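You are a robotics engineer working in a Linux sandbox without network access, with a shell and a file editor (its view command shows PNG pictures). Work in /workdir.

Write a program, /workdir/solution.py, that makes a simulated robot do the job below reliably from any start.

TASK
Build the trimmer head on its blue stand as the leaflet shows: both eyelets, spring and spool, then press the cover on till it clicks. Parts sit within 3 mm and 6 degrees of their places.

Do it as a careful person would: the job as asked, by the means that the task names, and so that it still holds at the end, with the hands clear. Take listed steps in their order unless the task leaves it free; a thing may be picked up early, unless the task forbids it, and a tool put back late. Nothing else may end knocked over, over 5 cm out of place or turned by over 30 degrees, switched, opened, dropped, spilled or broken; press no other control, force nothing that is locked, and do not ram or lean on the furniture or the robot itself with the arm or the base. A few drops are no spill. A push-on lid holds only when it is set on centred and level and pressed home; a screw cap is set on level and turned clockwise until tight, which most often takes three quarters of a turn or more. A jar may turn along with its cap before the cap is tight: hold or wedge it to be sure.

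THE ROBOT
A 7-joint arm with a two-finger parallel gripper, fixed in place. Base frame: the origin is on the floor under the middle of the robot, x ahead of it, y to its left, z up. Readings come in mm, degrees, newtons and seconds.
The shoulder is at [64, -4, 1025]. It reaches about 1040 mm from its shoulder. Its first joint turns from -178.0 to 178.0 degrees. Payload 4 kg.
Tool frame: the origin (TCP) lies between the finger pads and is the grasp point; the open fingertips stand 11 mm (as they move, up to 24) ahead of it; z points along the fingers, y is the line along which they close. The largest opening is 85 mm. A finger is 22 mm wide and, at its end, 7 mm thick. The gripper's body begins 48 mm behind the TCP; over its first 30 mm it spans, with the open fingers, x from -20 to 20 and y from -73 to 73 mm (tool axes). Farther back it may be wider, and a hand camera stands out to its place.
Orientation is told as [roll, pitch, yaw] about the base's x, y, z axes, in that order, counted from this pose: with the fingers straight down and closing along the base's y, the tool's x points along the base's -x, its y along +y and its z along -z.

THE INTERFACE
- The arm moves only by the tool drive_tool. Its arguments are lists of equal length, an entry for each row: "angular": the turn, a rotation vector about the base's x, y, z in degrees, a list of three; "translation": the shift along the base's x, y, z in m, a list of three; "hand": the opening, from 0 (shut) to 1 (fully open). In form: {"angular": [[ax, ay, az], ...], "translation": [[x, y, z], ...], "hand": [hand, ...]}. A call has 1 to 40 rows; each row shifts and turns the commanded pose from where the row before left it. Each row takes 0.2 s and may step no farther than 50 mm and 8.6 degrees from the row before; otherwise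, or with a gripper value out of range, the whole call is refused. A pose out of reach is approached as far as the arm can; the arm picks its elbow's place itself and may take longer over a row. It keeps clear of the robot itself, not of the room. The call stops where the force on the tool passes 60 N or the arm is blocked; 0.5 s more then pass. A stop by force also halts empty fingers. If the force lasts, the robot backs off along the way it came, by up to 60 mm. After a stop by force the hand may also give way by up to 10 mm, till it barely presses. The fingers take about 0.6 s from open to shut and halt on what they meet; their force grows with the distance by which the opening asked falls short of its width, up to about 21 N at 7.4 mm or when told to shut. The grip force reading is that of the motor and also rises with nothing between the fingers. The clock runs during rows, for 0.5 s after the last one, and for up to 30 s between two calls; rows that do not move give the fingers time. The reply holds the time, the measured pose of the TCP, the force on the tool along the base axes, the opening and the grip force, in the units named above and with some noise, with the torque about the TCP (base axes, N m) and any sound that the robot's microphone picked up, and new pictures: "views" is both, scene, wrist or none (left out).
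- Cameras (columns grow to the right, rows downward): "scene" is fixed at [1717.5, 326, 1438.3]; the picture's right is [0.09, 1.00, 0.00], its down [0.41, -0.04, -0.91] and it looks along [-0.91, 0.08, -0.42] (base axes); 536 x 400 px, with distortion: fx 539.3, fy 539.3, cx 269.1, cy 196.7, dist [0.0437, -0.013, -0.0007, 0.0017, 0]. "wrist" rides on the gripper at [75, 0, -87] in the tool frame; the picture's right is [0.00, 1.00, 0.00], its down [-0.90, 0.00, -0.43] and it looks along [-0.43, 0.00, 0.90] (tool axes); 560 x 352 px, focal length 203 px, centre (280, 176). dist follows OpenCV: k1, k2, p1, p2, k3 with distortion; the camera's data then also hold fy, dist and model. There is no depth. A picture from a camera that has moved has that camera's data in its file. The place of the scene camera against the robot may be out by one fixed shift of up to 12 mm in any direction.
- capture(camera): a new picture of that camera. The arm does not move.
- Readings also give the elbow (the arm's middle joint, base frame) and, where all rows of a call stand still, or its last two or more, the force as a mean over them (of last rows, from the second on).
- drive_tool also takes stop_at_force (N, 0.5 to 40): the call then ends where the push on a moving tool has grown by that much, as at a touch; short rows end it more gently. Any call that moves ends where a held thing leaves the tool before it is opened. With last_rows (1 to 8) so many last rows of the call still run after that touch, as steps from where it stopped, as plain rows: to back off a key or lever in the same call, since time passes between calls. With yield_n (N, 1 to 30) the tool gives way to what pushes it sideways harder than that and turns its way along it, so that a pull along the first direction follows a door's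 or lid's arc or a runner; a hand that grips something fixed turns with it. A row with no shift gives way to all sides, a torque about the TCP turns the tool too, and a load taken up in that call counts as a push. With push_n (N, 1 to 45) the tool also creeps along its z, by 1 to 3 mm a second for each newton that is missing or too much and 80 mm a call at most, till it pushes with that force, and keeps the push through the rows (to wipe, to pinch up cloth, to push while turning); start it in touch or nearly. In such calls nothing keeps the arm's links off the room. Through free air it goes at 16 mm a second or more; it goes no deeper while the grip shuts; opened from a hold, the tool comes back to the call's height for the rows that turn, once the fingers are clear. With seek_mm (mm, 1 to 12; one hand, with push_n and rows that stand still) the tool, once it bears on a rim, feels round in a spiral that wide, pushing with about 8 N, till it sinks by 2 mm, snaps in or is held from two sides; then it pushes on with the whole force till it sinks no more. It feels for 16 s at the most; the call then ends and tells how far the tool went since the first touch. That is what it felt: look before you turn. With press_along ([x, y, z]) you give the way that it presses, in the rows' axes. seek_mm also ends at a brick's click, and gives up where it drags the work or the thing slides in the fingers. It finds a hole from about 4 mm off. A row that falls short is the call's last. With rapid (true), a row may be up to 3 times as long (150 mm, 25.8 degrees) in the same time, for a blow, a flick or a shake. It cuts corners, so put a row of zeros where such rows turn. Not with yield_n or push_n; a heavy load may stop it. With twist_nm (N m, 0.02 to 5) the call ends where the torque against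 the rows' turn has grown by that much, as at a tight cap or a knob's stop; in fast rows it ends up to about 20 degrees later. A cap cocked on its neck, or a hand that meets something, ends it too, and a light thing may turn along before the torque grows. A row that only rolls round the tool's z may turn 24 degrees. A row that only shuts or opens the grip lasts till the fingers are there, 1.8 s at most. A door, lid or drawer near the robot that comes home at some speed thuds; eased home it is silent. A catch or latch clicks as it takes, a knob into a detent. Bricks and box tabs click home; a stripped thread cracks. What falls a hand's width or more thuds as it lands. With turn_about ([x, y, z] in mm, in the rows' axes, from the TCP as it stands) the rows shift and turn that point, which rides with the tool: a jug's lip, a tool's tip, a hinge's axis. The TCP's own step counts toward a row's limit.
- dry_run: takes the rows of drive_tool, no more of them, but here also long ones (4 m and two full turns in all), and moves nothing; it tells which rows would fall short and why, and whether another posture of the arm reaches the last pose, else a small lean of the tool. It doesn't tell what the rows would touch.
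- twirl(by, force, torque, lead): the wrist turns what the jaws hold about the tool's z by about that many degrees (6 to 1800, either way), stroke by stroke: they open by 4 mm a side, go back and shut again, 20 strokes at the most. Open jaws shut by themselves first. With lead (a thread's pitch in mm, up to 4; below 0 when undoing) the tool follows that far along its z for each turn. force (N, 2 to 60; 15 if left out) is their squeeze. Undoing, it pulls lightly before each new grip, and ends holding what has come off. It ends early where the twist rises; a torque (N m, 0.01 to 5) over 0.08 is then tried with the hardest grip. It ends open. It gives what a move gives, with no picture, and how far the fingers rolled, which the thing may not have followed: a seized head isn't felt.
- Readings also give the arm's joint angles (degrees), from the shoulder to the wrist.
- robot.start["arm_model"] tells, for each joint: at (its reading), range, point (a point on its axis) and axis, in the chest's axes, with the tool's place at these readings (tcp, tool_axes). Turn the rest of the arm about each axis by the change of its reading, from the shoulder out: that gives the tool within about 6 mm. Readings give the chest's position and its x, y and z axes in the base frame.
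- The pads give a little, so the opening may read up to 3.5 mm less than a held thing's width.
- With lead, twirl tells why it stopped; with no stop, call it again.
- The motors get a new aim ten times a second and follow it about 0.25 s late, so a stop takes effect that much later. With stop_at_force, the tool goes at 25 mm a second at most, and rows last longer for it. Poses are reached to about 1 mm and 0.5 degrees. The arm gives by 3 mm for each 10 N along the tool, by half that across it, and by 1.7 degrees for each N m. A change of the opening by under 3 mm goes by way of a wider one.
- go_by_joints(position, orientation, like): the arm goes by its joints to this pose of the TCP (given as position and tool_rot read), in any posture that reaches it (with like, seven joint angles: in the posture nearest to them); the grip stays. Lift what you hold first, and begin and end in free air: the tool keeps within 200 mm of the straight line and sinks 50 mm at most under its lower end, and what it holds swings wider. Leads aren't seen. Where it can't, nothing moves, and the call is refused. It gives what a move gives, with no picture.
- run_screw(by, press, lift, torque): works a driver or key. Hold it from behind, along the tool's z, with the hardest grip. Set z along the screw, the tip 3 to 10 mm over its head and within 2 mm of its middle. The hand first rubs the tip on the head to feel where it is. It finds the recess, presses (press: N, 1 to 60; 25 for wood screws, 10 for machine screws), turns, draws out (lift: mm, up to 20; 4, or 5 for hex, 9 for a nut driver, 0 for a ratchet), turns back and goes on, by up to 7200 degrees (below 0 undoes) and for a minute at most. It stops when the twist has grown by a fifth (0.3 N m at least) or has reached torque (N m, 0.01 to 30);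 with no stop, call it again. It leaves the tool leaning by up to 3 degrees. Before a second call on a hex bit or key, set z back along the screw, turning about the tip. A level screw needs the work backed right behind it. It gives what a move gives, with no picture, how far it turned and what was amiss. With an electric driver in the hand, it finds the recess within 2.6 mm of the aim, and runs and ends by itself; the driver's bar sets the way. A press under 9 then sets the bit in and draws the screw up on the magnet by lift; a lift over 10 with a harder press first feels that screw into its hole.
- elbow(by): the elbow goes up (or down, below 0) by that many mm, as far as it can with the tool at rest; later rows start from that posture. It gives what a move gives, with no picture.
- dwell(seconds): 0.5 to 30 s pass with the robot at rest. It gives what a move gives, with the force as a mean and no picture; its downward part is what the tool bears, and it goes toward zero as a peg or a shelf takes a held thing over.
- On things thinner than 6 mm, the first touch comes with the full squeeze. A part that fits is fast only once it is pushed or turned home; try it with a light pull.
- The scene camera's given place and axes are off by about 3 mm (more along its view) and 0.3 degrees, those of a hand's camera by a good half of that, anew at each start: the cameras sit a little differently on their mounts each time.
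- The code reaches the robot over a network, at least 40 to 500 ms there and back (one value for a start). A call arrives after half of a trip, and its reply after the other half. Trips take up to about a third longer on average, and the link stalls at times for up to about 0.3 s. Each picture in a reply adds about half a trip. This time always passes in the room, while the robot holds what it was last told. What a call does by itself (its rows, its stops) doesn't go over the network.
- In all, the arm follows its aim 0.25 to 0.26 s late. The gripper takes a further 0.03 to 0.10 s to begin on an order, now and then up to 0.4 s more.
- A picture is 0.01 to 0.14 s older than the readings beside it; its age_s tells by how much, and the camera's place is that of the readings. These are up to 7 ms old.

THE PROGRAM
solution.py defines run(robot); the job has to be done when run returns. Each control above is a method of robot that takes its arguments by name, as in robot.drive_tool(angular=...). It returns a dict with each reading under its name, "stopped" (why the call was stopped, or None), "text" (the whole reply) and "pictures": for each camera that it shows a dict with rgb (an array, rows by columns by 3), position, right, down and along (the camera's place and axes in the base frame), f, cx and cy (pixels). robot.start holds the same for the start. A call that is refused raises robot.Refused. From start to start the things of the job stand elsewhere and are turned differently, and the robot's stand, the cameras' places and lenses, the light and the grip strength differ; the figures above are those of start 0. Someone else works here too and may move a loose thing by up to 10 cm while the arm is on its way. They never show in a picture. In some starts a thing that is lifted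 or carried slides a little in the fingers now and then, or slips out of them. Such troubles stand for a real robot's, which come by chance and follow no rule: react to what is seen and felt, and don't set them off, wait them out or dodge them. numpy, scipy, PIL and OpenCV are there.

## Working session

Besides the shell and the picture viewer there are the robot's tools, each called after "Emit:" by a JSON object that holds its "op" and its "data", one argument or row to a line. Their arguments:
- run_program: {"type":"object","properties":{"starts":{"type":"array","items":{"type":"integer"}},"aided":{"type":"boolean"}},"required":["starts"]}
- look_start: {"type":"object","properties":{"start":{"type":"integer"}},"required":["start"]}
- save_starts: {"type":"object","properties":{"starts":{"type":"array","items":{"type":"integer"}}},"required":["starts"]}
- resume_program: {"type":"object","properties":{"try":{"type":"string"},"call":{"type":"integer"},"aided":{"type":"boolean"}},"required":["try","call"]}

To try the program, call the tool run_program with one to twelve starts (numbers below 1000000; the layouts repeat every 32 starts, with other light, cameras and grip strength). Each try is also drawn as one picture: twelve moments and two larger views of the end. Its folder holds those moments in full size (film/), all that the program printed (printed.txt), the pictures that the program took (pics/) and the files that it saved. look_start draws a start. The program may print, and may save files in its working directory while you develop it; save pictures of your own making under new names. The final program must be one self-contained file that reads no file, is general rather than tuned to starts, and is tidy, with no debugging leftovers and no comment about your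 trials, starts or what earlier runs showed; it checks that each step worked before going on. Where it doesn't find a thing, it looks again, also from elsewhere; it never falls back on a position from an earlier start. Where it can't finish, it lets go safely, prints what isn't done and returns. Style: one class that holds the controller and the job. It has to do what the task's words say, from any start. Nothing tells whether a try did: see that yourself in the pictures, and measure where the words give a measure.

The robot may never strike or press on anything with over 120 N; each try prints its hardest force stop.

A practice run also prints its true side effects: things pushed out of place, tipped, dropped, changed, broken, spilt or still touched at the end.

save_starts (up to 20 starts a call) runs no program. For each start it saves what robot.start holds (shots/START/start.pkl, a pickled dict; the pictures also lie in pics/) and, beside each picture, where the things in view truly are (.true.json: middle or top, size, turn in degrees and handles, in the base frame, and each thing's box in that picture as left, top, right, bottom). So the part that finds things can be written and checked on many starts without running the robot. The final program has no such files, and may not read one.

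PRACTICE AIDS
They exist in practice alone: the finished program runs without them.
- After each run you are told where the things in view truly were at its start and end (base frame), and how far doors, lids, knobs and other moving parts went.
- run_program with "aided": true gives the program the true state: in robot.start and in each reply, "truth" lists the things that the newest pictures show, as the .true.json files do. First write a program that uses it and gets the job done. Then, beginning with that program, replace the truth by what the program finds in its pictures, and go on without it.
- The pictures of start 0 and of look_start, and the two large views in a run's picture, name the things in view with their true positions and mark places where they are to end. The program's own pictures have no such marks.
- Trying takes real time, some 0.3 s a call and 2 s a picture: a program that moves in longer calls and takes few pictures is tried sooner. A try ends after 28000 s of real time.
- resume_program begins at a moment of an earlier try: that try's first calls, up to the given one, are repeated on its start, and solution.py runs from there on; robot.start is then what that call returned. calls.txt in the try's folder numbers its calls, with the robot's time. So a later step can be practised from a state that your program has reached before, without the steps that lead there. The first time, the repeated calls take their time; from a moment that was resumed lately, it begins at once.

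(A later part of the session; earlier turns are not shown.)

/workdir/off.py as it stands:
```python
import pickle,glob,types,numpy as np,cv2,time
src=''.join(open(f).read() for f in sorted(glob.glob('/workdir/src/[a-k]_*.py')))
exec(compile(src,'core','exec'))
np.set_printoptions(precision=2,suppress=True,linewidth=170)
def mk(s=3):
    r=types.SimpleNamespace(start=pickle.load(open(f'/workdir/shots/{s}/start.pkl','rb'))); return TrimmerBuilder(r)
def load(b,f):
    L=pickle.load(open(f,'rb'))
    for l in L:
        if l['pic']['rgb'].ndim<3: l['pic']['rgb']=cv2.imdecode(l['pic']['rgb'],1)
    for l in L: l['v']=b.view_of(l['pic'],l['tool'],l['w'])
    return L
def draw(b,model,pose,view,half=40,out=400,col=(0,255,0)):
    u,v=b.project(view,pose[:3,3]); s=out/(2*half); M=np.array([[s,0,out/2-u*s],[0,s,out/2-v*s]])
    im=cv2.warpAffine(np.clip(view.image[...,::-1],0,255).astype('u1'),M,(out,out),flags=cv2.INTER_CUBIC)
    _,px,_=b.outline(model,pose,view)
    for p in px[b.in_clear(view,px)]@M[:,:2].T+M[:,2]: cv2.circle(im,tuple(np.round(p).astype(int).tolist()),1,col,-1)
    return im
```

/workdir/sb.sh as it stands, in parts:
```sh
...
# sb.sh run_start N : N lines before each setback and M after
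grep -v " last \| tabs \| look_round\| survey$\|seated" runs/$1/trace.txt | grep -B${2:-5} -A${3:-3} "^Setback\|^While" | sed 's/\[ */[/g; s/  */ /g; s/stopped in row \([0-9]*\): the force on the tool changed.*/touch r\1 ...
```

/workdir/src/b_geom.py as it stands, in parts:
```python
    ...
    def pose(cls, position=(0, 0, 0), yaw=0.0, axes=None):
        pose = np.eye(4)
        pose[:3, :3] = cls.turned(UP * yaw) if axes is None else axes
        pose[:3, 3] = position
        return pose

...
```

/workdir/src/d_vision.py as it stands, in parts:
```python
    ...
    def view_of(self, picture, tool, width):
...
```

```bash
cd /workdir; for s in 5 8 11; do echo == $s; awk '/DROP/{f=1} f' runs/039_start$s/trace.txt | grep -v "look_round\| survey$\|seated\|inspect housing\|place \|placed" | sed 's/\[ */[/g; s/  */ /g; s/stopped in row \([0-9]*\): the force on the tool changed.*/touch r\1/; s/^ //; s/: the held thing.*//' | cut -c1-150 | head -${N:-48}; done
```

```text
== 5
#36 c159 DROP eyelet way
Drop eyelet way
#36 c160 heard [624. 249.1 938. ] F [-0.1, 0.7, 1.1] w 85.1 heard: thud
Setback: the eyelet slipped out of the fingers.
#42 c174 survey cover sup 0.82 [813.1 -5.9 842. ] y0.0 t0.0 ERR [-1.9 0.1 1. ] yaw 35.0 tilt7
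#42 c174 survey spool sup 0.61 [723.1 113.1 863. ] y0.0 t0.0 ERR [1.1 -1.9 -2.5] yaw 77.0 tilt0
#42 c174 survey housing sup 0.64 [524.6 277.9 882. ] y-43.1 t0.0 ERR [0.6 0.9 -0. ] yaw -0.1 tilt0
#45 c184 inspect eyelet sup 0.89 [624.9 250.8 819.6] y140.8 t0.0 ERR [-0.1 0.8 1.6] yaw -0.2 tilt0
#45 c184 take eyelet slant 10 turn 90 d8 True [624.9 250.8 819.6] y140.8 t0.0 ERR [-0.1 0.8 1.6] yaw -0.2 tilt0
#46 c188 last eyelet 0.69 [625.9 251.8 819.6]
#46 c191 stop [627.8 255. 841.5] F [-0.6, 0.2, 0.5] w 25.3 touch r5
Setback: the fingers met something beside the eyelet.
#52 c205 survey cover sup 0.82 [813.1 -5.9 842. ] y0.0 t0.0 ERR [-1.9 0.1 1. ] yaw 35.0 tilt7
#52 c205 survey spool sup 0.63 [723.1 113.1 863. ] y0.0 t0.0 ERR [1.1 -1.9 -2.5] yaw 77.0 tilt0
#52 c205 survey housing sup 0.66 [524.6 277.6 882. ] y-43.1 t0.0 ERR [0.6 0.6 -0. ] yaw -0.1 tilt0
#53 c209 inspect eyelet sup 0.90 [624.9 250.6 819.7] y141.0 t0.0 ERR [-0.1 0.6 1.7] yaw -0.0 tilt0
#53 c209 move_aside
#57 c221 free_spot spool sup 0.46 [723.1 113.1 863. ] y0.0 t0.0 ERR [1.1 -1.9 -2.5] yaw 77.0 tilt0
#57 c221 free_spot cover sup 0.65 [813.1 -5.9 842. ] y0.0 t0.0 ERR [-1.9 0.1 1. ] yaw 35.0 tilt7
#58 c225 take eyelet slant 0 turn 15 d11 False [624.9 250.6 819.7] y141.0 t0.0 ERR [-0.1 0.6 1.7] yaw -0.0 tilt0
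#59 c229 last eyelet 0.66 [625.9 250.6 818.7]
#59 c242 held w 21.7 [0.4 0. 13.8] [625. 250.7 817.2] y141.0 t0.0 ERR [-0. -0.3 -38.8] yaw -1.0 tilt0
#59 c242 set_down
#59 c246 stop [699.2 29.5 834.7] F [-0.6, 0.7, 1.3] w 21.7 touch r22
#59 c246 release [699.2 29.9 820.9] y-120.2 t0.1 ERR [0.2 -0.1 -1.1] yaw -29.2 tilt1 F [-0.6, 0.7, 1.3] rel [296.7 -61.5 -61.1]
#60 c251 inspect eyelet sup 0.87 [699.8 30.6 820.8] y88.8 t0.0 ERR [0.8 0.6 -1.2] yaw -0.2 tilt0
#60 c251 take eyelet slant 0 turn 90 d9 True [699.8 30.6 820.8] y88.8 t0.0 ERR [0.8 0.6 -1.2] yaw -0.2 tilt0
#61 c255 last eyelet 0.68 [698.8 30.6 819.8]
#61 c267 held w 10.0 [-0.1 0. 15.6] [699.8 30.7 821.8] y88.8 t0.0 ERR [-0.2 0.7 -40.2] yaw -0.2 tilt1
#61 c267 insert
#62 c270 hover w 10.0 [-0.1 0. 15.6] [563. 243.6 923.3] y136.5 t0.2 ERR [0. 0.6 -0.7] yaw -0.5 tilt1
#62 c270 check_housing housing sup 0.79 [524.6 277.6 882. ] y-43.1 t0.0 ERR [0.6 0.6 -0. ] yaw -0.1 tilt0
#62 c278 stop [562.6 241.7 896.9] F [-0.5, -0.5, 1.0] w 10.0 touch r16
#62 c278 release [562.5 241.7 881.3] y136.9 t0.1 ERR [0.5 0.7 -0.7] yaw -0.1 tilt1 F [-0.5, -0.5, 1.0] rel [52.2 -0.3 -0.7]
#73 c316 inspect eyelet sup 0.91 [617.9 208.2 820.4] y7.0 t0.0 ERR [0.9 1.2 2.4] yaw 0.0 tilt0
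#73 c316 take eyelet slant 8 turn -90 d11 True [617.9 208.2 820.4] y7.0 t0.0 ERR [0.9 1.2 2.4] yaw 0.0 tilt0
#74 c320 last eyelet 0.64 [617.9 207.2 815.4]
#74 c332 held w 9.9 [0.9 0. 16.1] [617.8 208.3 818.8] y6.8 t0.0 ERR [0.8 1.3 -37.2] yaw -0.2 tilt0
#74 c332 insert
#75 c335 hover w 9.9 [0.9 0. 16.1] [488.1 312.5 923. ] y-43.0 t0.1 ERR [0.1 0.5 1. ] yaw 0.0 tilt0
#75 c335 check_housing housing sup 0.79 [524.7 277.8 882. ] y-43.0 t0.0 ERR [0.7 0.8 -0. ] yaw 0.0 tilt0
#75 c344 stop [484.2 310.9 898.6] F [-0.3, -0.1, 1.3] w 9.9 touch r18
#75 c344 release [486.3 313.1 882.7] y-43.0 t0.1 ERR [0.3 1.1 0.7] yaw 0.0 tilt0 F [-0.3, -0.1, 1.3] rel [-52.2 -0.3 0.7]
Done: x
#78 c357 inspect spring sup 0.93 [921.4 47.9 824. ] y0.0 t0.0 ERR [0.4 -0.1 2. ] yaw 66.0 tilt0
#78 c357 take spring slant 32 turn -165 d12 True [921.4 47.9 824. ] y0.0 t0.0 ERR [0.4 -0.1 2. ] yaw 66.0 tilt0
#79 c361 last spring 0.90 [921.4 48.9 829. ]
#79 c369 held w 22.0 [3.9 0. 18.1] [921.4 47.9 824. ] y0.0 t0.0 ERR [-0.6 0.9 -36. ] yaw 66.0 tilt0
== 8
#22 c82 DROP eyelet way
Drop eyelet way
#22 c83 heard [574.9 276.5 938.1] F [-0.1, -0.2, -0.8] w 84.5 heard: thud
Setback: the eyelet slipped out of the fingers.
#28 c97 survey cover sup 0.82 [750. -6. 833.1] y0.0 t0.0 ERR [1. 4. -2.9] yaw 52.0 tilt0
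#28 c97 survey spool sup 0.57 [578. 231. 862.1] y0.0 t0.0 ERR [0. 3. -3.4] yaw 39.0 tilt0
#28 c97 survey housing sup 0.64 [440.9 422.4 882.3] y-44.8 t0.0 ERR [0.9 0.4 0.3] yaw 0.2 tilt0
#31 c107 inspect eyelet sup 0.22 [561.9 274.4 807.3] y130.0 t90.0 ERR [-20.9 -121.1 -2.7] yaw 68.0 tilt90
#32 c110 inspect eyelet sup 0.35 [438. 423.6 855.2] y-131.6 t90.0 ERR [102.7 39.6 46.2] yaw -16.6 tilt0
#37 c126 inspect eyelet sup 0.58 [386.3 418. 807.2] y0.0 t90.0 ERR [35.3 39.6 -1.8] yaw -65.0 tilt0
#38 c131 inspect eyelet sup 0.52 [480.1 457.3 850. ] y40.0 t90.0 ERR [-115.5 62.2 40. ] yaw -22.0 tilt90
#39 c134 inspect eyelet sup 0.63 [601.4 399.7 807.7] y50.0 t90.0 ERR [6.1 4.3 -2.3] yaw -12.0 tilt90
#39 c134 move_aside
#43 c146 free_spot cover sup 0.48 [750. -6. 833.1] y0.0 t0.0 ERR [1. 4. -2.9] yaw 52.0 tilt0
#44 c150 take eyelet slant 90 turn 90 d6 False [601.4 399.7 807.7] y50.0 t90.0 ERR [6.1 4.3 -2.3] yaw -12.0 tilt90
#45 c155 last eyelet 0.38 [602.4 399.7 812.7]
Setback: the eyelet is no longer where it was.
#51 c168 survey cover sup 0.86 [748.6 -6.2 838.3] y0.0 t0.0 ERR [-0.4 3.8 2.3] yaw 52.0 tilt0
#51 c168 survey spool sup 0.56 [578. 231. 862.1] y0.0 t0.0 ERR [0. 3. -3.4] yaw 39.0 tilt0
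#51 c168 survey housing sup 0.68 [440.9 422.4 882.3] y-44.8 t0.0 ERR [0.9 0.4 0.3] yaw 0.2 tilt0
#52 c172 inspect eyelet sup 0.82 [601.2 400.6 807.3] y40.0 t90.0 ERR [5.6 5.5 -2.7] yaw -22.0 tilt90
#52 c172 move_aside
#56 c184 free_spot spool sup 0.45 [578. 231. 862.1] y0.0 t0.0 ERR [0. 3. -3.4] yaw 39.0 tilt0
#56 c184 free_spot cover sup 0.93 [748.6 -6.2 838.3] y0.0 t0.0 ERR [-0.4 3.8 2.3] yaw 52.0 tilt0
#57 c188 take eyelet slant 90 turn 90 d6 False [601.2 400.6 807.3] y40.0 t90.0 ERR [5.6 5.5 -2.7] yaw -22.0 tilt90
#58 c193 last eyelet 0.38 [600.2 401.6 812.3]
Setback: the eyelet is no longer where it was.
#64 c206 survey cover sup 0.87 [748.6 -6.2 838.3] y0.0 t0.0 ERR [-0.4 3.8 2.3] yaw 52.0 tilt0
#64 c206 survey spool sup 0.66 [579.2 229.7 863.3] y0.0 t0.0 ERR [1.2 1.7 -2.2] yaw 39.0 tilt0
#64 c206 survey housing sup 0.65 [440.9 422.4 882.3] y-44.8 t0.0 ERR [0.9 0.4 0.3] yaw 0.2 tilt0
#65 c210 inspect eyelet sup 0.72 [601.1 400.3 807.3] y40.0 t90.0 ERR [5.4 5.2 -2.7] yaw -22.0 tilt90
#65 c210 move_aside
#69 c222 free_spot spool sup 0.68 [579.2 229.7 863.3] y0.0 t0.0 ERR [1.2 1.7 -2.2] yaw 39.0 tilt0
#69 c222 free_spot cover sup 0.93 [748.6 -6.2 838.3] y0.0 t0.0 ERR [-0.4 3.8 2.3] yaw 52.0 tilt0
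#70 c226 take eyelet slant 90 turn 90 d6 False [601.1 400.3 807.3] y40.0 t90.0 ERR [5.4 5.2 -2.7] yaw -22.0 tilt90
#71 c231 last eyelet 0.43 [600.1 400.3 812.3]
#71 c235 stop [594.9 394.8 840.4] F [-0.5, -0.1, 1.5] w 35.2 touch r4
Setback: the fingers met something beside the eyelet.
#77 c249 survey cover sup 0.88 [748.6 -6.2 838.3] y0.0 t0.0 ERR [-0.4 3.8 2.3] yaw 52.0 tilt0
#77 c249 survey spool sup 0.66 [579.2 229.7 863.3] y0.0 t0.0 ERR [1.2 1.7 -2.2] yaw 39.0 tilt0
#77 c249 survey housing sup 0.63 [440.9 422.4 882.3] y-44.8 t0.0 ERR [0.9 0.4 0.3] yaw 0.2 tilt0
#78 c253 inspect eyelet sup 0.65 [598.8 402.9 807.3] y50.0 t90.0 ERR [3.3 7.7 -2.7] yaw -12.0 tilt90
#78 c253 move_aside
#82 c265 free_spot spool sup 0.68 [579.2 229.7 863.3] y0.0 t0.0 ERR [1.2 1.7 -2.2] yaw 39.0 tilt0
#82 c265 free_spot cover sup 0.93 [748.6 -6.2 838.3] y0.0 t0.0 ERR [-0.4 3.8 2.3] yaw 52.0 tilt0
#83 c269 take eyelet slant 90 turn 90 d6 False [598.8 402.9 807.3] y50.0 t90.0 ERR [3.3 7.7 -2.7] yaw -12.0 tilt90
#84 c274 last eyelet 0.63 [598.8 401.9 812.3]
#84 c276 stop [597.4 401. 851.1] F [-0.4, -0.3, 2.8] w 34.0 touch r3
== 11
#28 c102 DROP eyelet lift
Drop eyelet lift
Setback: the eyelet slipped out of the fingers.
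#34 c117 survey cover sup 0.78 [804. 119.9 845.3] y0.0 t0.0 ERR [-4. 2.9 4.3] yaw 26.0 tilt4
#34 c117 survey spool sup 0.70 [730. 218.9 866.3] y0.0 t0.0 ERR [-2. 1.9 0.8] yaw -46.0 tilt0
#34 c117 survey housing sup 0.71 [494.1 380. 882. ] y53.1 t0.0 ERR [-0.9 0. 0. ] yaw 0.1 tilt0
#37 c127 inspect eyelet sup 0.29 [651.8 348.5 806.8] y120.0 t90.0 ERR [4.6 -18. -3.2] yaw 86.0 tilt90
#38 c130 inspect eyelet sup 0.30 [492.8 382.8 855.1] y-131.4 t90.0 ERR [-61.4 128.8 46.1] yaw 24.6 tilt0
#43 c146 inspect eyelet sup 0.55 [646.5 365.8 811.1] y-144.0 t90.0 ERR [-0.2 -0.4 1.1] yaw 2.0 tilt90
#44 c151 inspect eyelet sup 0.30 [619.5 325.2 812.4] y129.4 t90.0 ERR [-39.5 -39.5 2.4] yaw -84.6 tilt90
#45 c154 inspect eyelet sup 0.93 [560. 248. 818.] y23.6 t0.0 ERR [-1. -0. 0.] yaw -0.4 tilt0
#45 c154 take eyelet slant 0 turn -90 d6 True [560. 248. 818.] y23.6 t0.0 ERR [-1. -0. 0.] yaw -0.4 tilt0
#46 c158 last eyelet 0.71 [560. 248. 818.]
#46 c173 held w 10.3 [-1.8 0. 18.4] [560. 247.9 817.8] y23.6 t0.0 ERR [-1. -0.1 -38.2] yaw 0.6 tilt0
#46 c173 insert
#47 c176 hover w 10.3 [-1.8 0. 18.4] [525.1 419.2 923.5] y-126.7 t0.1 ERR [0.1 -0.8 -0.5] yaw 0.3 tilt1
#47 c176 check_housing housing sup 0.86 [494.1 380.1 882. ] y53.0 t0.0 ERR [-0.9 0.1 0. ] yaw 0.0 tilt0
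#47 c185 stop [527.7 420.1 914.1] F [1.3, -0.3, -0.1] w 10.3 touch r8
#47 c186 stop [527.4 419.9 900.3] F [1.7, -0.4, 1.5] w 10.3 touch r12
#47 c186 release [526.1 421. 881.9] y-126.7 t0.4 ERR [0.2 0. -0.1] yaw 0.3 tilt0 F [1.7, -0.4, 1.5] rel [52. -1. -0.1]
#58 c228 inspect eyelet sup 0.11 [492.3 428.5 820.1] y113.1 t0.0 ERR [-33.7 7.5 -61.9] yaw 60.1 tilt0
#59 c233 inspect eyelet sup 0.28 [377.5 216.3 819.9] y134.5 t0.0 ERR [-148.5 -204.7 -62.1] yaw 81.5 tilt0
#60 c236 inspect eyelet sup 0.26 [347.3 194.5 819.7] y133.9 t0.0 ERR [-178.7 -226.5 -62.3] yaw 80.9 tilt0
#61 c239 inspect eyelet sup 0.13 [403.5 52.8 819.9] y135.3 t0.0 ERR [-122.5 -368.2 -62.1] yaw 82.3 tilt0
#62 c242 inspect eyelet sup 0.19 [434.5 62.3 820.7] y136.5 t0.0 ERR [-217.5 -296.7 1.7] yaw -77.5 tilt90
#63 c245 inspect eyelet sup 0.15 [382.3 43. 820.1] y136.9 t0.0 ERR [-143.7 -378. -61.9] yaw 83.9 tilt0
#64 c249 inspect eyelet sup 0.35 [778.4 559.4 821.6] y31.9 t0.0 ERR [126.4 200.4 2.6] yaw -2.1 tilt90
#65 c252 inspect eyelet sup 0.44 [817.2 321.5 820.8] y48.6 t0.0 ERR [165.2 -37.5 1.8] yaw 14.6 tilt90
#66 c255 inspect eyelet sup 0.34 [767.8 218.6 820. ] y0.3 t0.0 ERR [115.8 -140.4 1. ] yaw -33.7 tilt90
Setback: the eyelet is not in sight.
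#72 c268 survey cover sup 0.78 [804. 119.9 845.3] y0.0 t0.0 ERR [-4. 2.9 4.3] yaw 26.0 tilt4
#72 c268 survey spool sup 0.70 [730. 218.9 866.3] y0.0 t0.0 ERR [-2. 1.9 0.8] yaw -46.0 tilt0
#72 c268 survey housing sup 0.69 [494.1 380. 882. ] y53.1 t0.0 ERR [-0.9 -0. 0. ] yaw 0.1 tilt0
#73 c272 inspect eyelet sup 0.41 [501.2 378.8 855.1] y127.3 t90.0 ERR [-32. -47.6 -17.9] yaw 74.3 tilt0
#82 c301 inspect eyelet sup 0.52 [783.5 494. 807.1] y40.0 t90.0 ERR [124.5 129.3 -2.9] yaw 6.0 tilt90
#83 c304 inspect eyelet sup 0.11 [468.6 453.1 820.4] y147.1 t0.0 ERR [-57.4 32.1 -61.6] yaw -85.9 tilt0
#84 c307 inspect eyelet sup 0.06 [455.3 460.1 807. ] y170.0 t90.0 ERR [-61.9 37.4 -66. ] yaw -63.0 tilt0
#85 c311 inspect eyelet sup 0.63 [646.5 366.3 811.4] y-146.6 t90.0 ERR [-0.5 -0.2 1.4] yaw -0.6 tilt90
#85 c311 move_aside
#89 c323 free_spot spool sup 0.71 [730. 218.9 866.3] y0.0 t0.0 ERR [-2. 1.9 0.8] yaw -46.0 tilt0
#89 c323 free_spot cover sup 0.71 [804. 119.9 845.3] y0.0 t0.0 ERR [-4. 2.9 4.3] yaw 26.0 tilt4
#90 c327 take eyelet slant 90 turn -180 d11 False [646.5 366.3 811.4] y-146.6 t90.0 ERR [-0.5 -0.2 1.4] yaw -0.6 tilt90
#91 c331 last eyelet 0.62 [646.5 366.3 810.4]
#91 c336 held w 10.0 [-9.1 0. 23.7] [646.5 366.3 810.4] y-146.4 t90.0 ERR [-0.5 0.8 -37.6] yaw 0.6 tilt91
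#91 c336 set_down
#91 c339 stop [640.5 258.4 838.5] F [-0.3, -0.2, 0.4] w 10.0 touch r20
#91 c339 release [631.4 258.5 814.8] y-89.8 t89.9 ERR [-0.6 -0.5 0.8] yaw 0.2 tilt90 F [-0.3, -0.2, 0.4] rel [-14.8 -182.7 -67.2]
#92 c344 inspect eyelet sup 0.61 [634.8 272.6 811.7] y-128.8 t90.0 ERR [0.8 7.9 -2.3] yaw -38.8 tilt90
```

```bash
cd /workdir; cat > t21.py <<'E'
from off import *
import sys
# t21.py run_start:idx,idx ... name -> crop round the true part nearest the picture's believed place, model at the truth-like pose
b=mk(); C=[]
name=sys.argv[1]
for a in sys.argv[2:]:
    r,ks=a.split(':'); L=pickle.load(open(f'runs/{r}/log.pkl','rb'))
    for k in map(int,ks.split(',')):
        l=L[k]; l['pic']['rgb']=cv2.imdecode(l['pic']['rgb'],1); v=b.view_of(l['pic'],l['tool'],l['w']); b.camera_fix=l['fix']
        T=[t for t in l['truth'] if name in t['name']]
        if not T: continue
        t=min(T,key=lambda t:np.linalg.norm(t['centre']-v.camera[:3,3]+[0,0,0])+ (t['centre'][2]>865)*500)
        print(r,k,{q:t[q] for q in t if q not in('box','name')})
        z=(np.array(t['centre'])-v.camera[:3,3])@v.camera[:3,2]
        im=draw(b,lambda e:np.zeros((2,1,3))+[[[0,0,0]],[[1,0,0]]],b.pose(t['centre']),v,half=35*203/z,out=260)
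        C.append(cv2.putText(im,f'{r[-2:]}/{k}',(3,14),0,.5,(0,255,0),1))
C+=[C[0]*0]*(-len(C)%5)
cv2.imwrite('v/a.png',np.vstack([np.hstack(C[i:i+5]) for i in range(0,len(C),5)]))
E
python t21.py eyelet 039_start8:39,45,52,71,84 039_start11:43,85,91,92 039_start5:45; for s in 3 5 14 20; do echo == $s;  awk '/DROP/{f=1} f' runs/039_start$s/trace.txt | grep "DROP\|take\|release\|Setb\|held" | sed 's/\[ */[/g; s/  */ /g; s/^ //; s/ F .*//' | cut -c1-130; done
```

```text
039_start8 39 {'centre': [589.0, 389.0, 810.0], 'size': [10.0, 20.0, 18.0], 'yaw': -118.0, 'tilt': 90, 'foot_top_z': [800.0, 820.0]}
039_start8 45 {'centre': [589.0, 389.0, 810.0], 'size': [10.0, 20.0, 18.0], 'yaw': -118.0, 'tilt': 90, 'foot_top_z': [800.0, 820.0]}
039_start8 52 {'centre': [589.0, 389.0, 810.0], 'size': [10.0, 20.0, 18.0], 'yaw': -118.0, 'tilt': 90, 'foot_top_z': [800.0, 820.0]}
039_start8 71 {'centre': [589.0, 389.0, 810.0], 'size': [10.0, 20.0, 18.0], 'yaw': -118.0, 'tilt': 90, 'foot_top_z': [800.0, 820.0]}
039_start8 84 {'centre': [589.0, 389.0, 810.0], 'size': [10.0, 20.0, 18.0], 'yaw': -118.0, 'tilt': 90, 'foot_top_z': [800.0, 820.0]}
039_start11 43 {'centre': [652.0, 359.0, 810.0], 'size': [10.0, 20.0, 18.0], 'yaw': 34.0, 'tilt': 90, 'foot_top_z': [800.0, 820.0]}
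039_start11 85 {'centre': [652.0, 359.0, 810.0], 'size': [10.0, 20.0, 18.0], 'yaw': 34.0, 'tilt': 90, 'foot_top_z': [800.0, 820.0]}
039_start11 91 {'centre': [652.0, 359.0, 810.0], 'size': [10.0, 20.0, 18.0], 'yaw': 34.0, 'tilt': 90, 'foot_top_z': [800.0, 820.0]}
039_start11 92 {'centre': [641.0, 259.0, 814.0], 'size': [10.0, 20.0, 18.0], 'yaw': 90.0, 'tilt': 90, 'foot_top_z': [804.0, 824.0]}
039_start5 45 {'centre': [625.0, 250.0, 809.0], 'size': [10.0, 20.0, 18.0], 'yaw': -39.0, 'tilt': 0, 'foot_top_z': [800.0, 818.0]}
== 3
#22 c81 DROP eyelet way
Setback: the eyelet slipped out of the fingers.
#42 c142 take eyelet slant 90 turn 90 d6 False [631.2 413. 806.7] y140.0 t90.0 ERR [-0.4 0.8 1.7] yaw 74.0 tilt90
#43 c153 held w 17.5 [-0.1 0. 23.5] [631.2 413. 806.4] y140.0 t90.0 ERR [0.5 -0.2 -37.6] yaw -5.0 tilt90
#43 c157 release [671.1 119.8 810.5] y-75.9 t90.5 ERR [6.5 -6.5 1.6] yaw 10.1 tilt90
#49 c178 take eyelet slant 90 turn 90 d6 False [663.9 126.8 806.7] y140.0 t90.0 ERR [-0.6 0.7 -2.3] yaw 69.0 tilt90
#50 c194 held w 17.7 [-0.3 0. 23.4] [663.9 126.4 808.5] y140.0 t90.0 ERR [1.3 0.1 -40.5] yaw 76.0 tilt90
#50 c197 release [634. 156.1 807.9] y-97.7 t90.3 ERR [6.4 -6.2 -1. ] yaw -3.7 tilt90
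#56 c218 take eyelet slant 40 turn -0 d6 False [626.9 163.3 806.7] y140.0 t90.0 ERR [-0.6 1.1 -2.3] yaw 65.0 tilt90
#57 c232 held w 20.0 [-9.8 0. 21.4] [627.3 163.6 806.6] y140.0 t90.0 ERR [-0.4 0.2 -40.4] yaw 75.0 tilt90
#57 c235 release [676.5 124. 823.2] y30.0 t11.9 ERR [1.9 1. 0.4] yaw 1.0 tilt12
#58 c240 take eyelet slant 0 turn 90 d8 True [670.5 121.2 819.5] y30.0 t0.0 ERR [-0.5 0.2 -2.5] yaw -0.0 tilt0
#59 c250 held w 10.1 [-0.2 0. 17.2] [670.6 121.4 821.6] y30.0 t0.0 ERR [0.6 0.4 -39.4] yaw 0.0 tilt0
#60 c272 release [564. 332.5 881.6] y140.1 t0.1 ERR [-1. -0.5 -0.4] yaw 0.1 tilt0
#76 c329 take eyelet slant 24 turn 75 d11 False [895.5 127.5 819.8] y125.2 t0.0 ERR [-0.5 1.5 1.8] yaw 0.2 tilt0
#77 c343 held w 9.9 [2.7 0. 18.3] [895.7 127.4 818.4] y125.1 t0.0 ERR [-0.3 -0.6 -38.6] yaw 15.1 tilt1
#77 c346 release [669.6 120. 822.4] y135.1 t0.2 ERR [-1.4 0. 0.4] yaw 15.1 tilt1
#78 c351 take eyelet slant 0 turn 90 d8 True [670.4 121.3 819.7] y120.1 t0.0 ERR [-0.6 1.3 -2.3] yaw 0.1 tilt0
#79 c363 held w 9.9 [0.1 0. 16.6] [670.3 121.3 821.6] y119.9 t0.0 ERR [0.3 1.3 -39.4] yaw -0.1 tilt2
#80 c386 release [485.5 400.6 881.5] y139.6 t0.3 ERR [0.5 0.6 -0.5] yaw -0.4 tilt2
#83 c401 take spring slant 0 turn 150 d12 True [559.2 192.9 824.2] y0.0 t0.0 ERR [-0.8 1.9 -1.8] yaw -44.0 tilt0
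#84 c413 held w 21.7 [-0.3 0. 12.3] [559.2 192.9 824.2] y0.0 t0.0 ERR [-0.8 -0.1 -41.8] yaw -43.0 tilt0
#84 c415 DROP spring way
Setback: the spring slipped out of the fingers.
#93 c440 take spring slant 0 turn 135 d12 True [550.2 239.9 824.2] y0.0 t0.0 ERR [-0.8 0.9 2.2] yaw 74.0 tilt0
#94 c457 held w 22.0 [0.3 0. 12.3] [550.2 239.9 824.2] y0.0 t0.0 ERR [-0.8 1.9 -34.8] yaw 74.0 tilt1
#95 c464 release [525.1 367.9 868.7] y79.6 t0.3 ERR [-0.9 -1. 1.7] yaw 78.6 tilt0
== 5
#36 c159 DROP eyelet way
Setback: the eyelet slipped out of the fingers.
#45 c184 take eyelet slant 10 turn 90 d8 True [624.9 250.8 819.6] y140.8 t0.0 ERR [-0.1 0.8 1.6] yaw -0.2 tilt0
Setback: the fingers met something beside the eyelet.
#58 c225 take eyelet slant 0 turn 15 d11 False [624.9 250.6 819.7] y141.0 t0.0 ERR [-0.1 0.6 1.7] yaw -0.0 tilt0
#59 c242 held w 21.7 [0.4 0. 13.8] [625. 250.7 817.2] y141.0 t0.0 ERR [-0. -0.3 -38.8] yaw -1.0 tilt0
#59 c246 release [699.2 29.9 820.9] y-120.2 t0.1 ERR [0.2 -0.1 -1.1] yaw -29.2 tilt1
#60 c251 take eyelet slant 0 turn 90 d9 True [699.8 30.6 820.8] y88.8 t0.0 ERR [0.8 0.6 -1.2] yaw -0.2 tilt0
#61 c267 held w 10.0 [-0.1 0. 15.6] [699.8 30.7 821.8] y88.8 t0.0 ERR [-0.2 0.7 -40.2] yaw -0.2 tilt1
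#62 c278 release [562.5 241.7 881.3] y136.9 t0.1 ERR [0.5 0.7 -0.7] yaw -0.1 tilt1
#73 c316 take eyelet slant 8 turn -90 d11 True [617.9 208.2 820.4] y7.0 t0.0 ERR [0.9 1.2 2.4] yaw 0.0 tilt0
#74 c332 held w 9.9 [0.9 0. 16.1] [617.8 208.3 818.8] y6.8 t0.0 ERR [0.8 1.3 -37.2] yaw -0.2 tilt0
#75 c344 release [486.3 313.1 882.7] y-43.0 t0.1 ERR [0.3 1.1 0.7] yaw 0.0 tilt0
#78 c357 take spring slant 32 turn -165 d12 True [921.4 47.9 824. ] y0.0 t0.0 ERR [0.4 -0.1 2. ] yaw 66.0 tilt0
#79 c369 held w 22.0 [3.9 0. 18.1] [921.4 47.9 824. ] y0.0 t0.0 ERR [-0.6 0.9 -36. ] yaw 66.0 tilt0
#79 c371 DROP spring way
Setback: the spring slipped out of the fingers.
#99 c431 take spring slant 98 turn 0 d11 False [784.8 235.2 811.8] y40.0 t90.0 ERR [-18.3 76.7 0.8] yaw -9.0 tilt90
Setback: the fingers met something beside the spring.
#118 c494 take spring slant 140 turn 0 d12 False [876.1 312.3 813.1] y40.0 t90.0 ERR [72.8 154. 2.1] yaw -9.0 tilt90
Setback: the fingers met something beside the spring.
#131 c539 take spring slant 140 turn 0 d12 False [876.4 310.1 813. ] y40.0 t90.0 ERR [73.1 152. 2. ] yaw -9.0 tilt90
Setback: the fingers met something beside the spring.
#144 c583 take spring slant 117 turn 39 d12 False [881.4 300.4 812.5] y40.0 t90.0 ERR [77.5 143. 1.5] yaw -9.0 tilt90
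Setback: the fingers met something beside the spring.
== 14
#36 c146 DROP eyelet lift
Setback: the eyelet slipped out of the fingers.
#56 c206 take eyelet slant 140 turn 0 d6 False [610.4 268.8 806.8] y110.0 t90.0 ERR [1.1 -0.4 1.8] yaw -5.0 tilt90
#57 c219 held w 20.1 [0.7 0. 35.7] [610.6 268.9 802.8] y110.0 t90.0 ERR [-0.6 -1.3 -40.2] yaw -43.0 tilt90
#57 c223 release [718.6 -20.1 806. ] y89.9 t168.5 ERR [-0.4 2.7 0.8] yaw -0.1 tilt11
#58 c228 take eyelet slant 0 turn 90 d8 True [719.7 -23. 820.8] y90.2 t0.0 ERR [0.7 -0. -1.2] yaw 0.2 tilt0
#59 c245 held w 9.8 [-0.6 0. 16.9] [719.7 -23. 822.2] y90.7 t0.0 ERR [2.7 -1. -37.8] yaw -0.3 tilt1
#60 c257 release [543. 254.1 883.1] y141.0 t0.1 ERR [1. 1.1 1.1] yaw -0.0 tilt1
#71 c299 take eyelet slant 0 turn 90 d11 True [600.2 -22.5 819.3] y73.6 t0.0 ERR [1.2 0.5 1.3] yaw -0.4 tilt0
#72 c311 held w 9.9 [0.2 0. 14. ] [600.2 -22.7 817.3] y73.6 t0.0 ERR [1.2 1.3 -39.7] yaw -0.4 tilt0
#73 c327 release [462.1 319. 883.5] y141.0 t0.4 ERR [0.1 0.1 1.5] yaw 0.0 tilt0
#76 c340 take spring slant 0 turn -165 d12 True [624.1 186.1 824.8] y0.0 t0.0 ERR [1.1 -0.9 2.8] yaw -85.0 tilt0
#77 c349 held w 21.3 [0. 0. 12.6] [624.1 186.1 824.8] y0.0 t0.0 ERR [1.1 1.1 -36.2] yaw -86.0 tilt0
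#77 c349 DROP spring lift
Setback: the spring slipped out of the fingers.
#97 c410 take spring slant 90 turn 90 d16 False [591. 192. 812.8] y160.0 t90.0 ERR [1.1 -1.4 1.8] yaw -90.0 tilt90
#98 c420 held w 21.8 [0.1 0. 19.6] [591. 192. 812.8] y160.0 t90.0 ERR [0.1 -0.4 -36.2] yaw -87.0 tilt90
#98 c424 release [722.1 -28. 817.3] y101.3 t89.8 ERR [-7.7 -7.8 2.3] yaw -33.7 tilt90
#104 c445 take spring slant 140 turn 0 d16 False [729.3 -18.2 813.6] y50.0 t90.0 ERR [0.3 0.3 -1.4] yaw -85.0 tilt90
#105 c457 held w 22.7 [5.4 0. 34.3] [729.3 -18.2 813.6] y50.0 t90.0 ERR [-1.7 1.3 -40.4] yaw -88.0 tilt90
#105 c460 release [684.3 1.5 805.9] y89.9 t168.1 ERR [0.2 0.8 -0.4] yaw 88.9 tilt170
#106 c465 take spring slant 0 turn -135 d12 True [684.2 1.3 824.8] y0.0 t0.0 ERR [0.2 0.3 -1.2] yaw -1.0 tilt180
#107 c483 held w 21.9 [0.2 0. 12.8] [684.2 1.3 824.8] y0.0 t0.0 ERR [1.2 -0.7 -39.2] yaw -1.0 tilt180
#108 c488 release [503.4 284.8 865.9] y-8.6 t0.1 ERR [0.4 -0.1 -1.1] yaw -0.6 tilt180
== 20
#28 c100 DROP eyelet in
Setback: the eyelet slipped out of the fingers.
#42 c141 take eyelet slant 0 turn 150 d11 False [464.6 317.4 861.4] y64.8 t0.0 ERR [-0.4 0.4 -1.6] yaw -0.2 tilt0
#43 c149 held w 22.4 [0.1 0. 14.1] [464.4 317.5 861.9] y65.0 t0.0 ERR [-0.6 -0.5 -39.1] yaw -0.0 tilt0
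#43 c154 release [695.7 55. 820.6] y-14.7 t0.1 ERR [-0.3 1. -1.4] yaw -0.7 tilt0
#44 c159 take eyelet slant 0 turn 90 d8 True [695.5 55. 819.3] y165.2 t0.0 ERR [-0.5 1. -2.7] yaw -0.8 tilt0
#45 c167 held w 10.0 [0. 0. 16.1] [695.5 54.9 821.1] y165.5 t0.0 ERR [0.5 -0.1 -39.9] yaw 0.5 tilt1
#46 c180 release [467.1 356.1 883.2] y64.8 t0.3 ERR [0.2 0.1 1.2] yaw 0.8 tilt0
#57 c222 take eyelet slant 0 turn 90 d8 True [758.6 -22. 819.4] y65.0 t0.0 ERR [-0.4 -0. -2.6] yaw 0.0 tilt0
#58 c230 held w 9.7 [-0.1 0. 17.3] [758.5 -22. 821. ] y65.7 t0.0 ERR [-0.5 1. -39. ] yaw -0.3 tilt0
#59 c243 release [422.9 262. 885.5] y64.9 t0.1 ERR [-1.1 -0. 3.5] yaw -0.1 tilt0
#62 c258 take spring slant 0 turn -150 d12 True [639. 2.1 823.6] y0.0 t0.0 ERR [-1. 0.1 1.6] yaw -82.0 tilt0
#63 c268 held w 22.4 [0.1 0. 12.5] [639. 2.1 823.6] y0.0 t0.0 ERR [0. -0.9 -37.4] yaw -82.0 tilt0
#63 c270 DROP spring in
Setback: the spring slipped out of the fingers.
#72 c295 take spring slant 0 turn -150 d16 True [465.2 316.7 866.6] y0.0 t0.0 ERR [-0.8 0.7 -0.4] yaw -83.0 tilt0
#73 c306 held w 22.5 [0.2 0. 8.8] [465.2 316.7 866.6] y0.0 t0.0 ERR [-0.8 -0.3 -38.4] yaw -83.0 tilt0
#74 c313 release [445. 309.7 866.6] y4.8 t0.1 ERR [0. -0.3 -0.4] yaw -83.2 tilt0
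```

View /workdir/v/a.png

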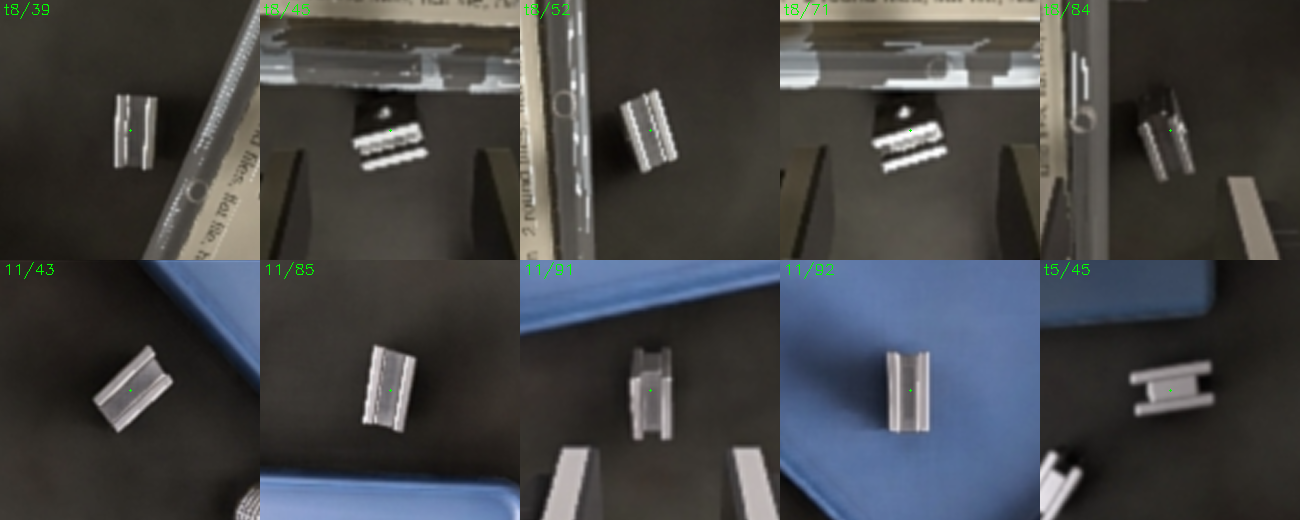

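```bash
cd /workdir; cat > t22.py <<'E'
# dataset of inspect views of small parts from aided runs: (run,k,name,reported origin,support,truth)
from off import *
import re,sys,os
D=[]
for r in sorted(sum((glob.glob(f'runs/{x}_start*') for x in sys.argv[1:]),[])):
    if not os.path.exists(r+'/log.pkl'): continue
    L=pickle.load(open(r+'/log.pkl','rb'))
    for m in re.finditer(r'#(\d+) c\d+ inspect (eyelet|spring) sup (\S+) \[([^\]]*)\] y(\S+) t(\S+)',open(r+'/trace.txt').read()):
        k=int(m[1]); l=L[k]
        if l['truth'] is None: continue
        p=np.array(m[4].split(),float); T=[t for t in l['truth'] if m[2] in t['name'] and np.hypot(*(t['centre']-p)[:2])<22]
        D.append(dict(r=r[5:],k=k,name=m[2],p=p,sup=float(m[3]),tilt=float(m[6]),T=T[0] if T else None,l=l))
pickle.dump(D,open('lying.pkl','wb')); print(len(D))
b=mk(); C=[]
for d in D:
    if d['name']=='spring' and d['tilt']>45 and (d['T'] or d['sup']>.55) or d['name']=='eyelet' and d['tilt']>45 and (d['T'] and d['T']['centre'][2]-d['T']['foot_top_z'][0]<7 or not d['T'] and d['sup']>.55):
        l=d['l']; v=b.view_of(dict(l['pic'],rgb=cv2.imdecode(l['pic']['rgb'],1)),l['tool'],l['w']); b.camera_fix=l['fix']
        im=draw(b,lambda e:np.zeros((2,1,3))+[[[0,0,0]],[[1,0,0]]],b.pose(d['T']['centre'] if d['T'] else d['p']),v,half=40,out=200)
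        C.append(cv2.putText(im,f"{d['r'][9:]}/{d['k']} {d['name'][0]} {d['sup']} {bool(d['T'])}",(3,14),0,.45,(0,255,0),1))
C=C[:28]; C+=[C[0]*0]*(-len(C)%7)
cv2.imwrite('v/a.png',np.vstack([np.hstack(C[i:i+7]) for i in range(0,len(C),7)]))
E
python t22.py 039
```

```text
79
```

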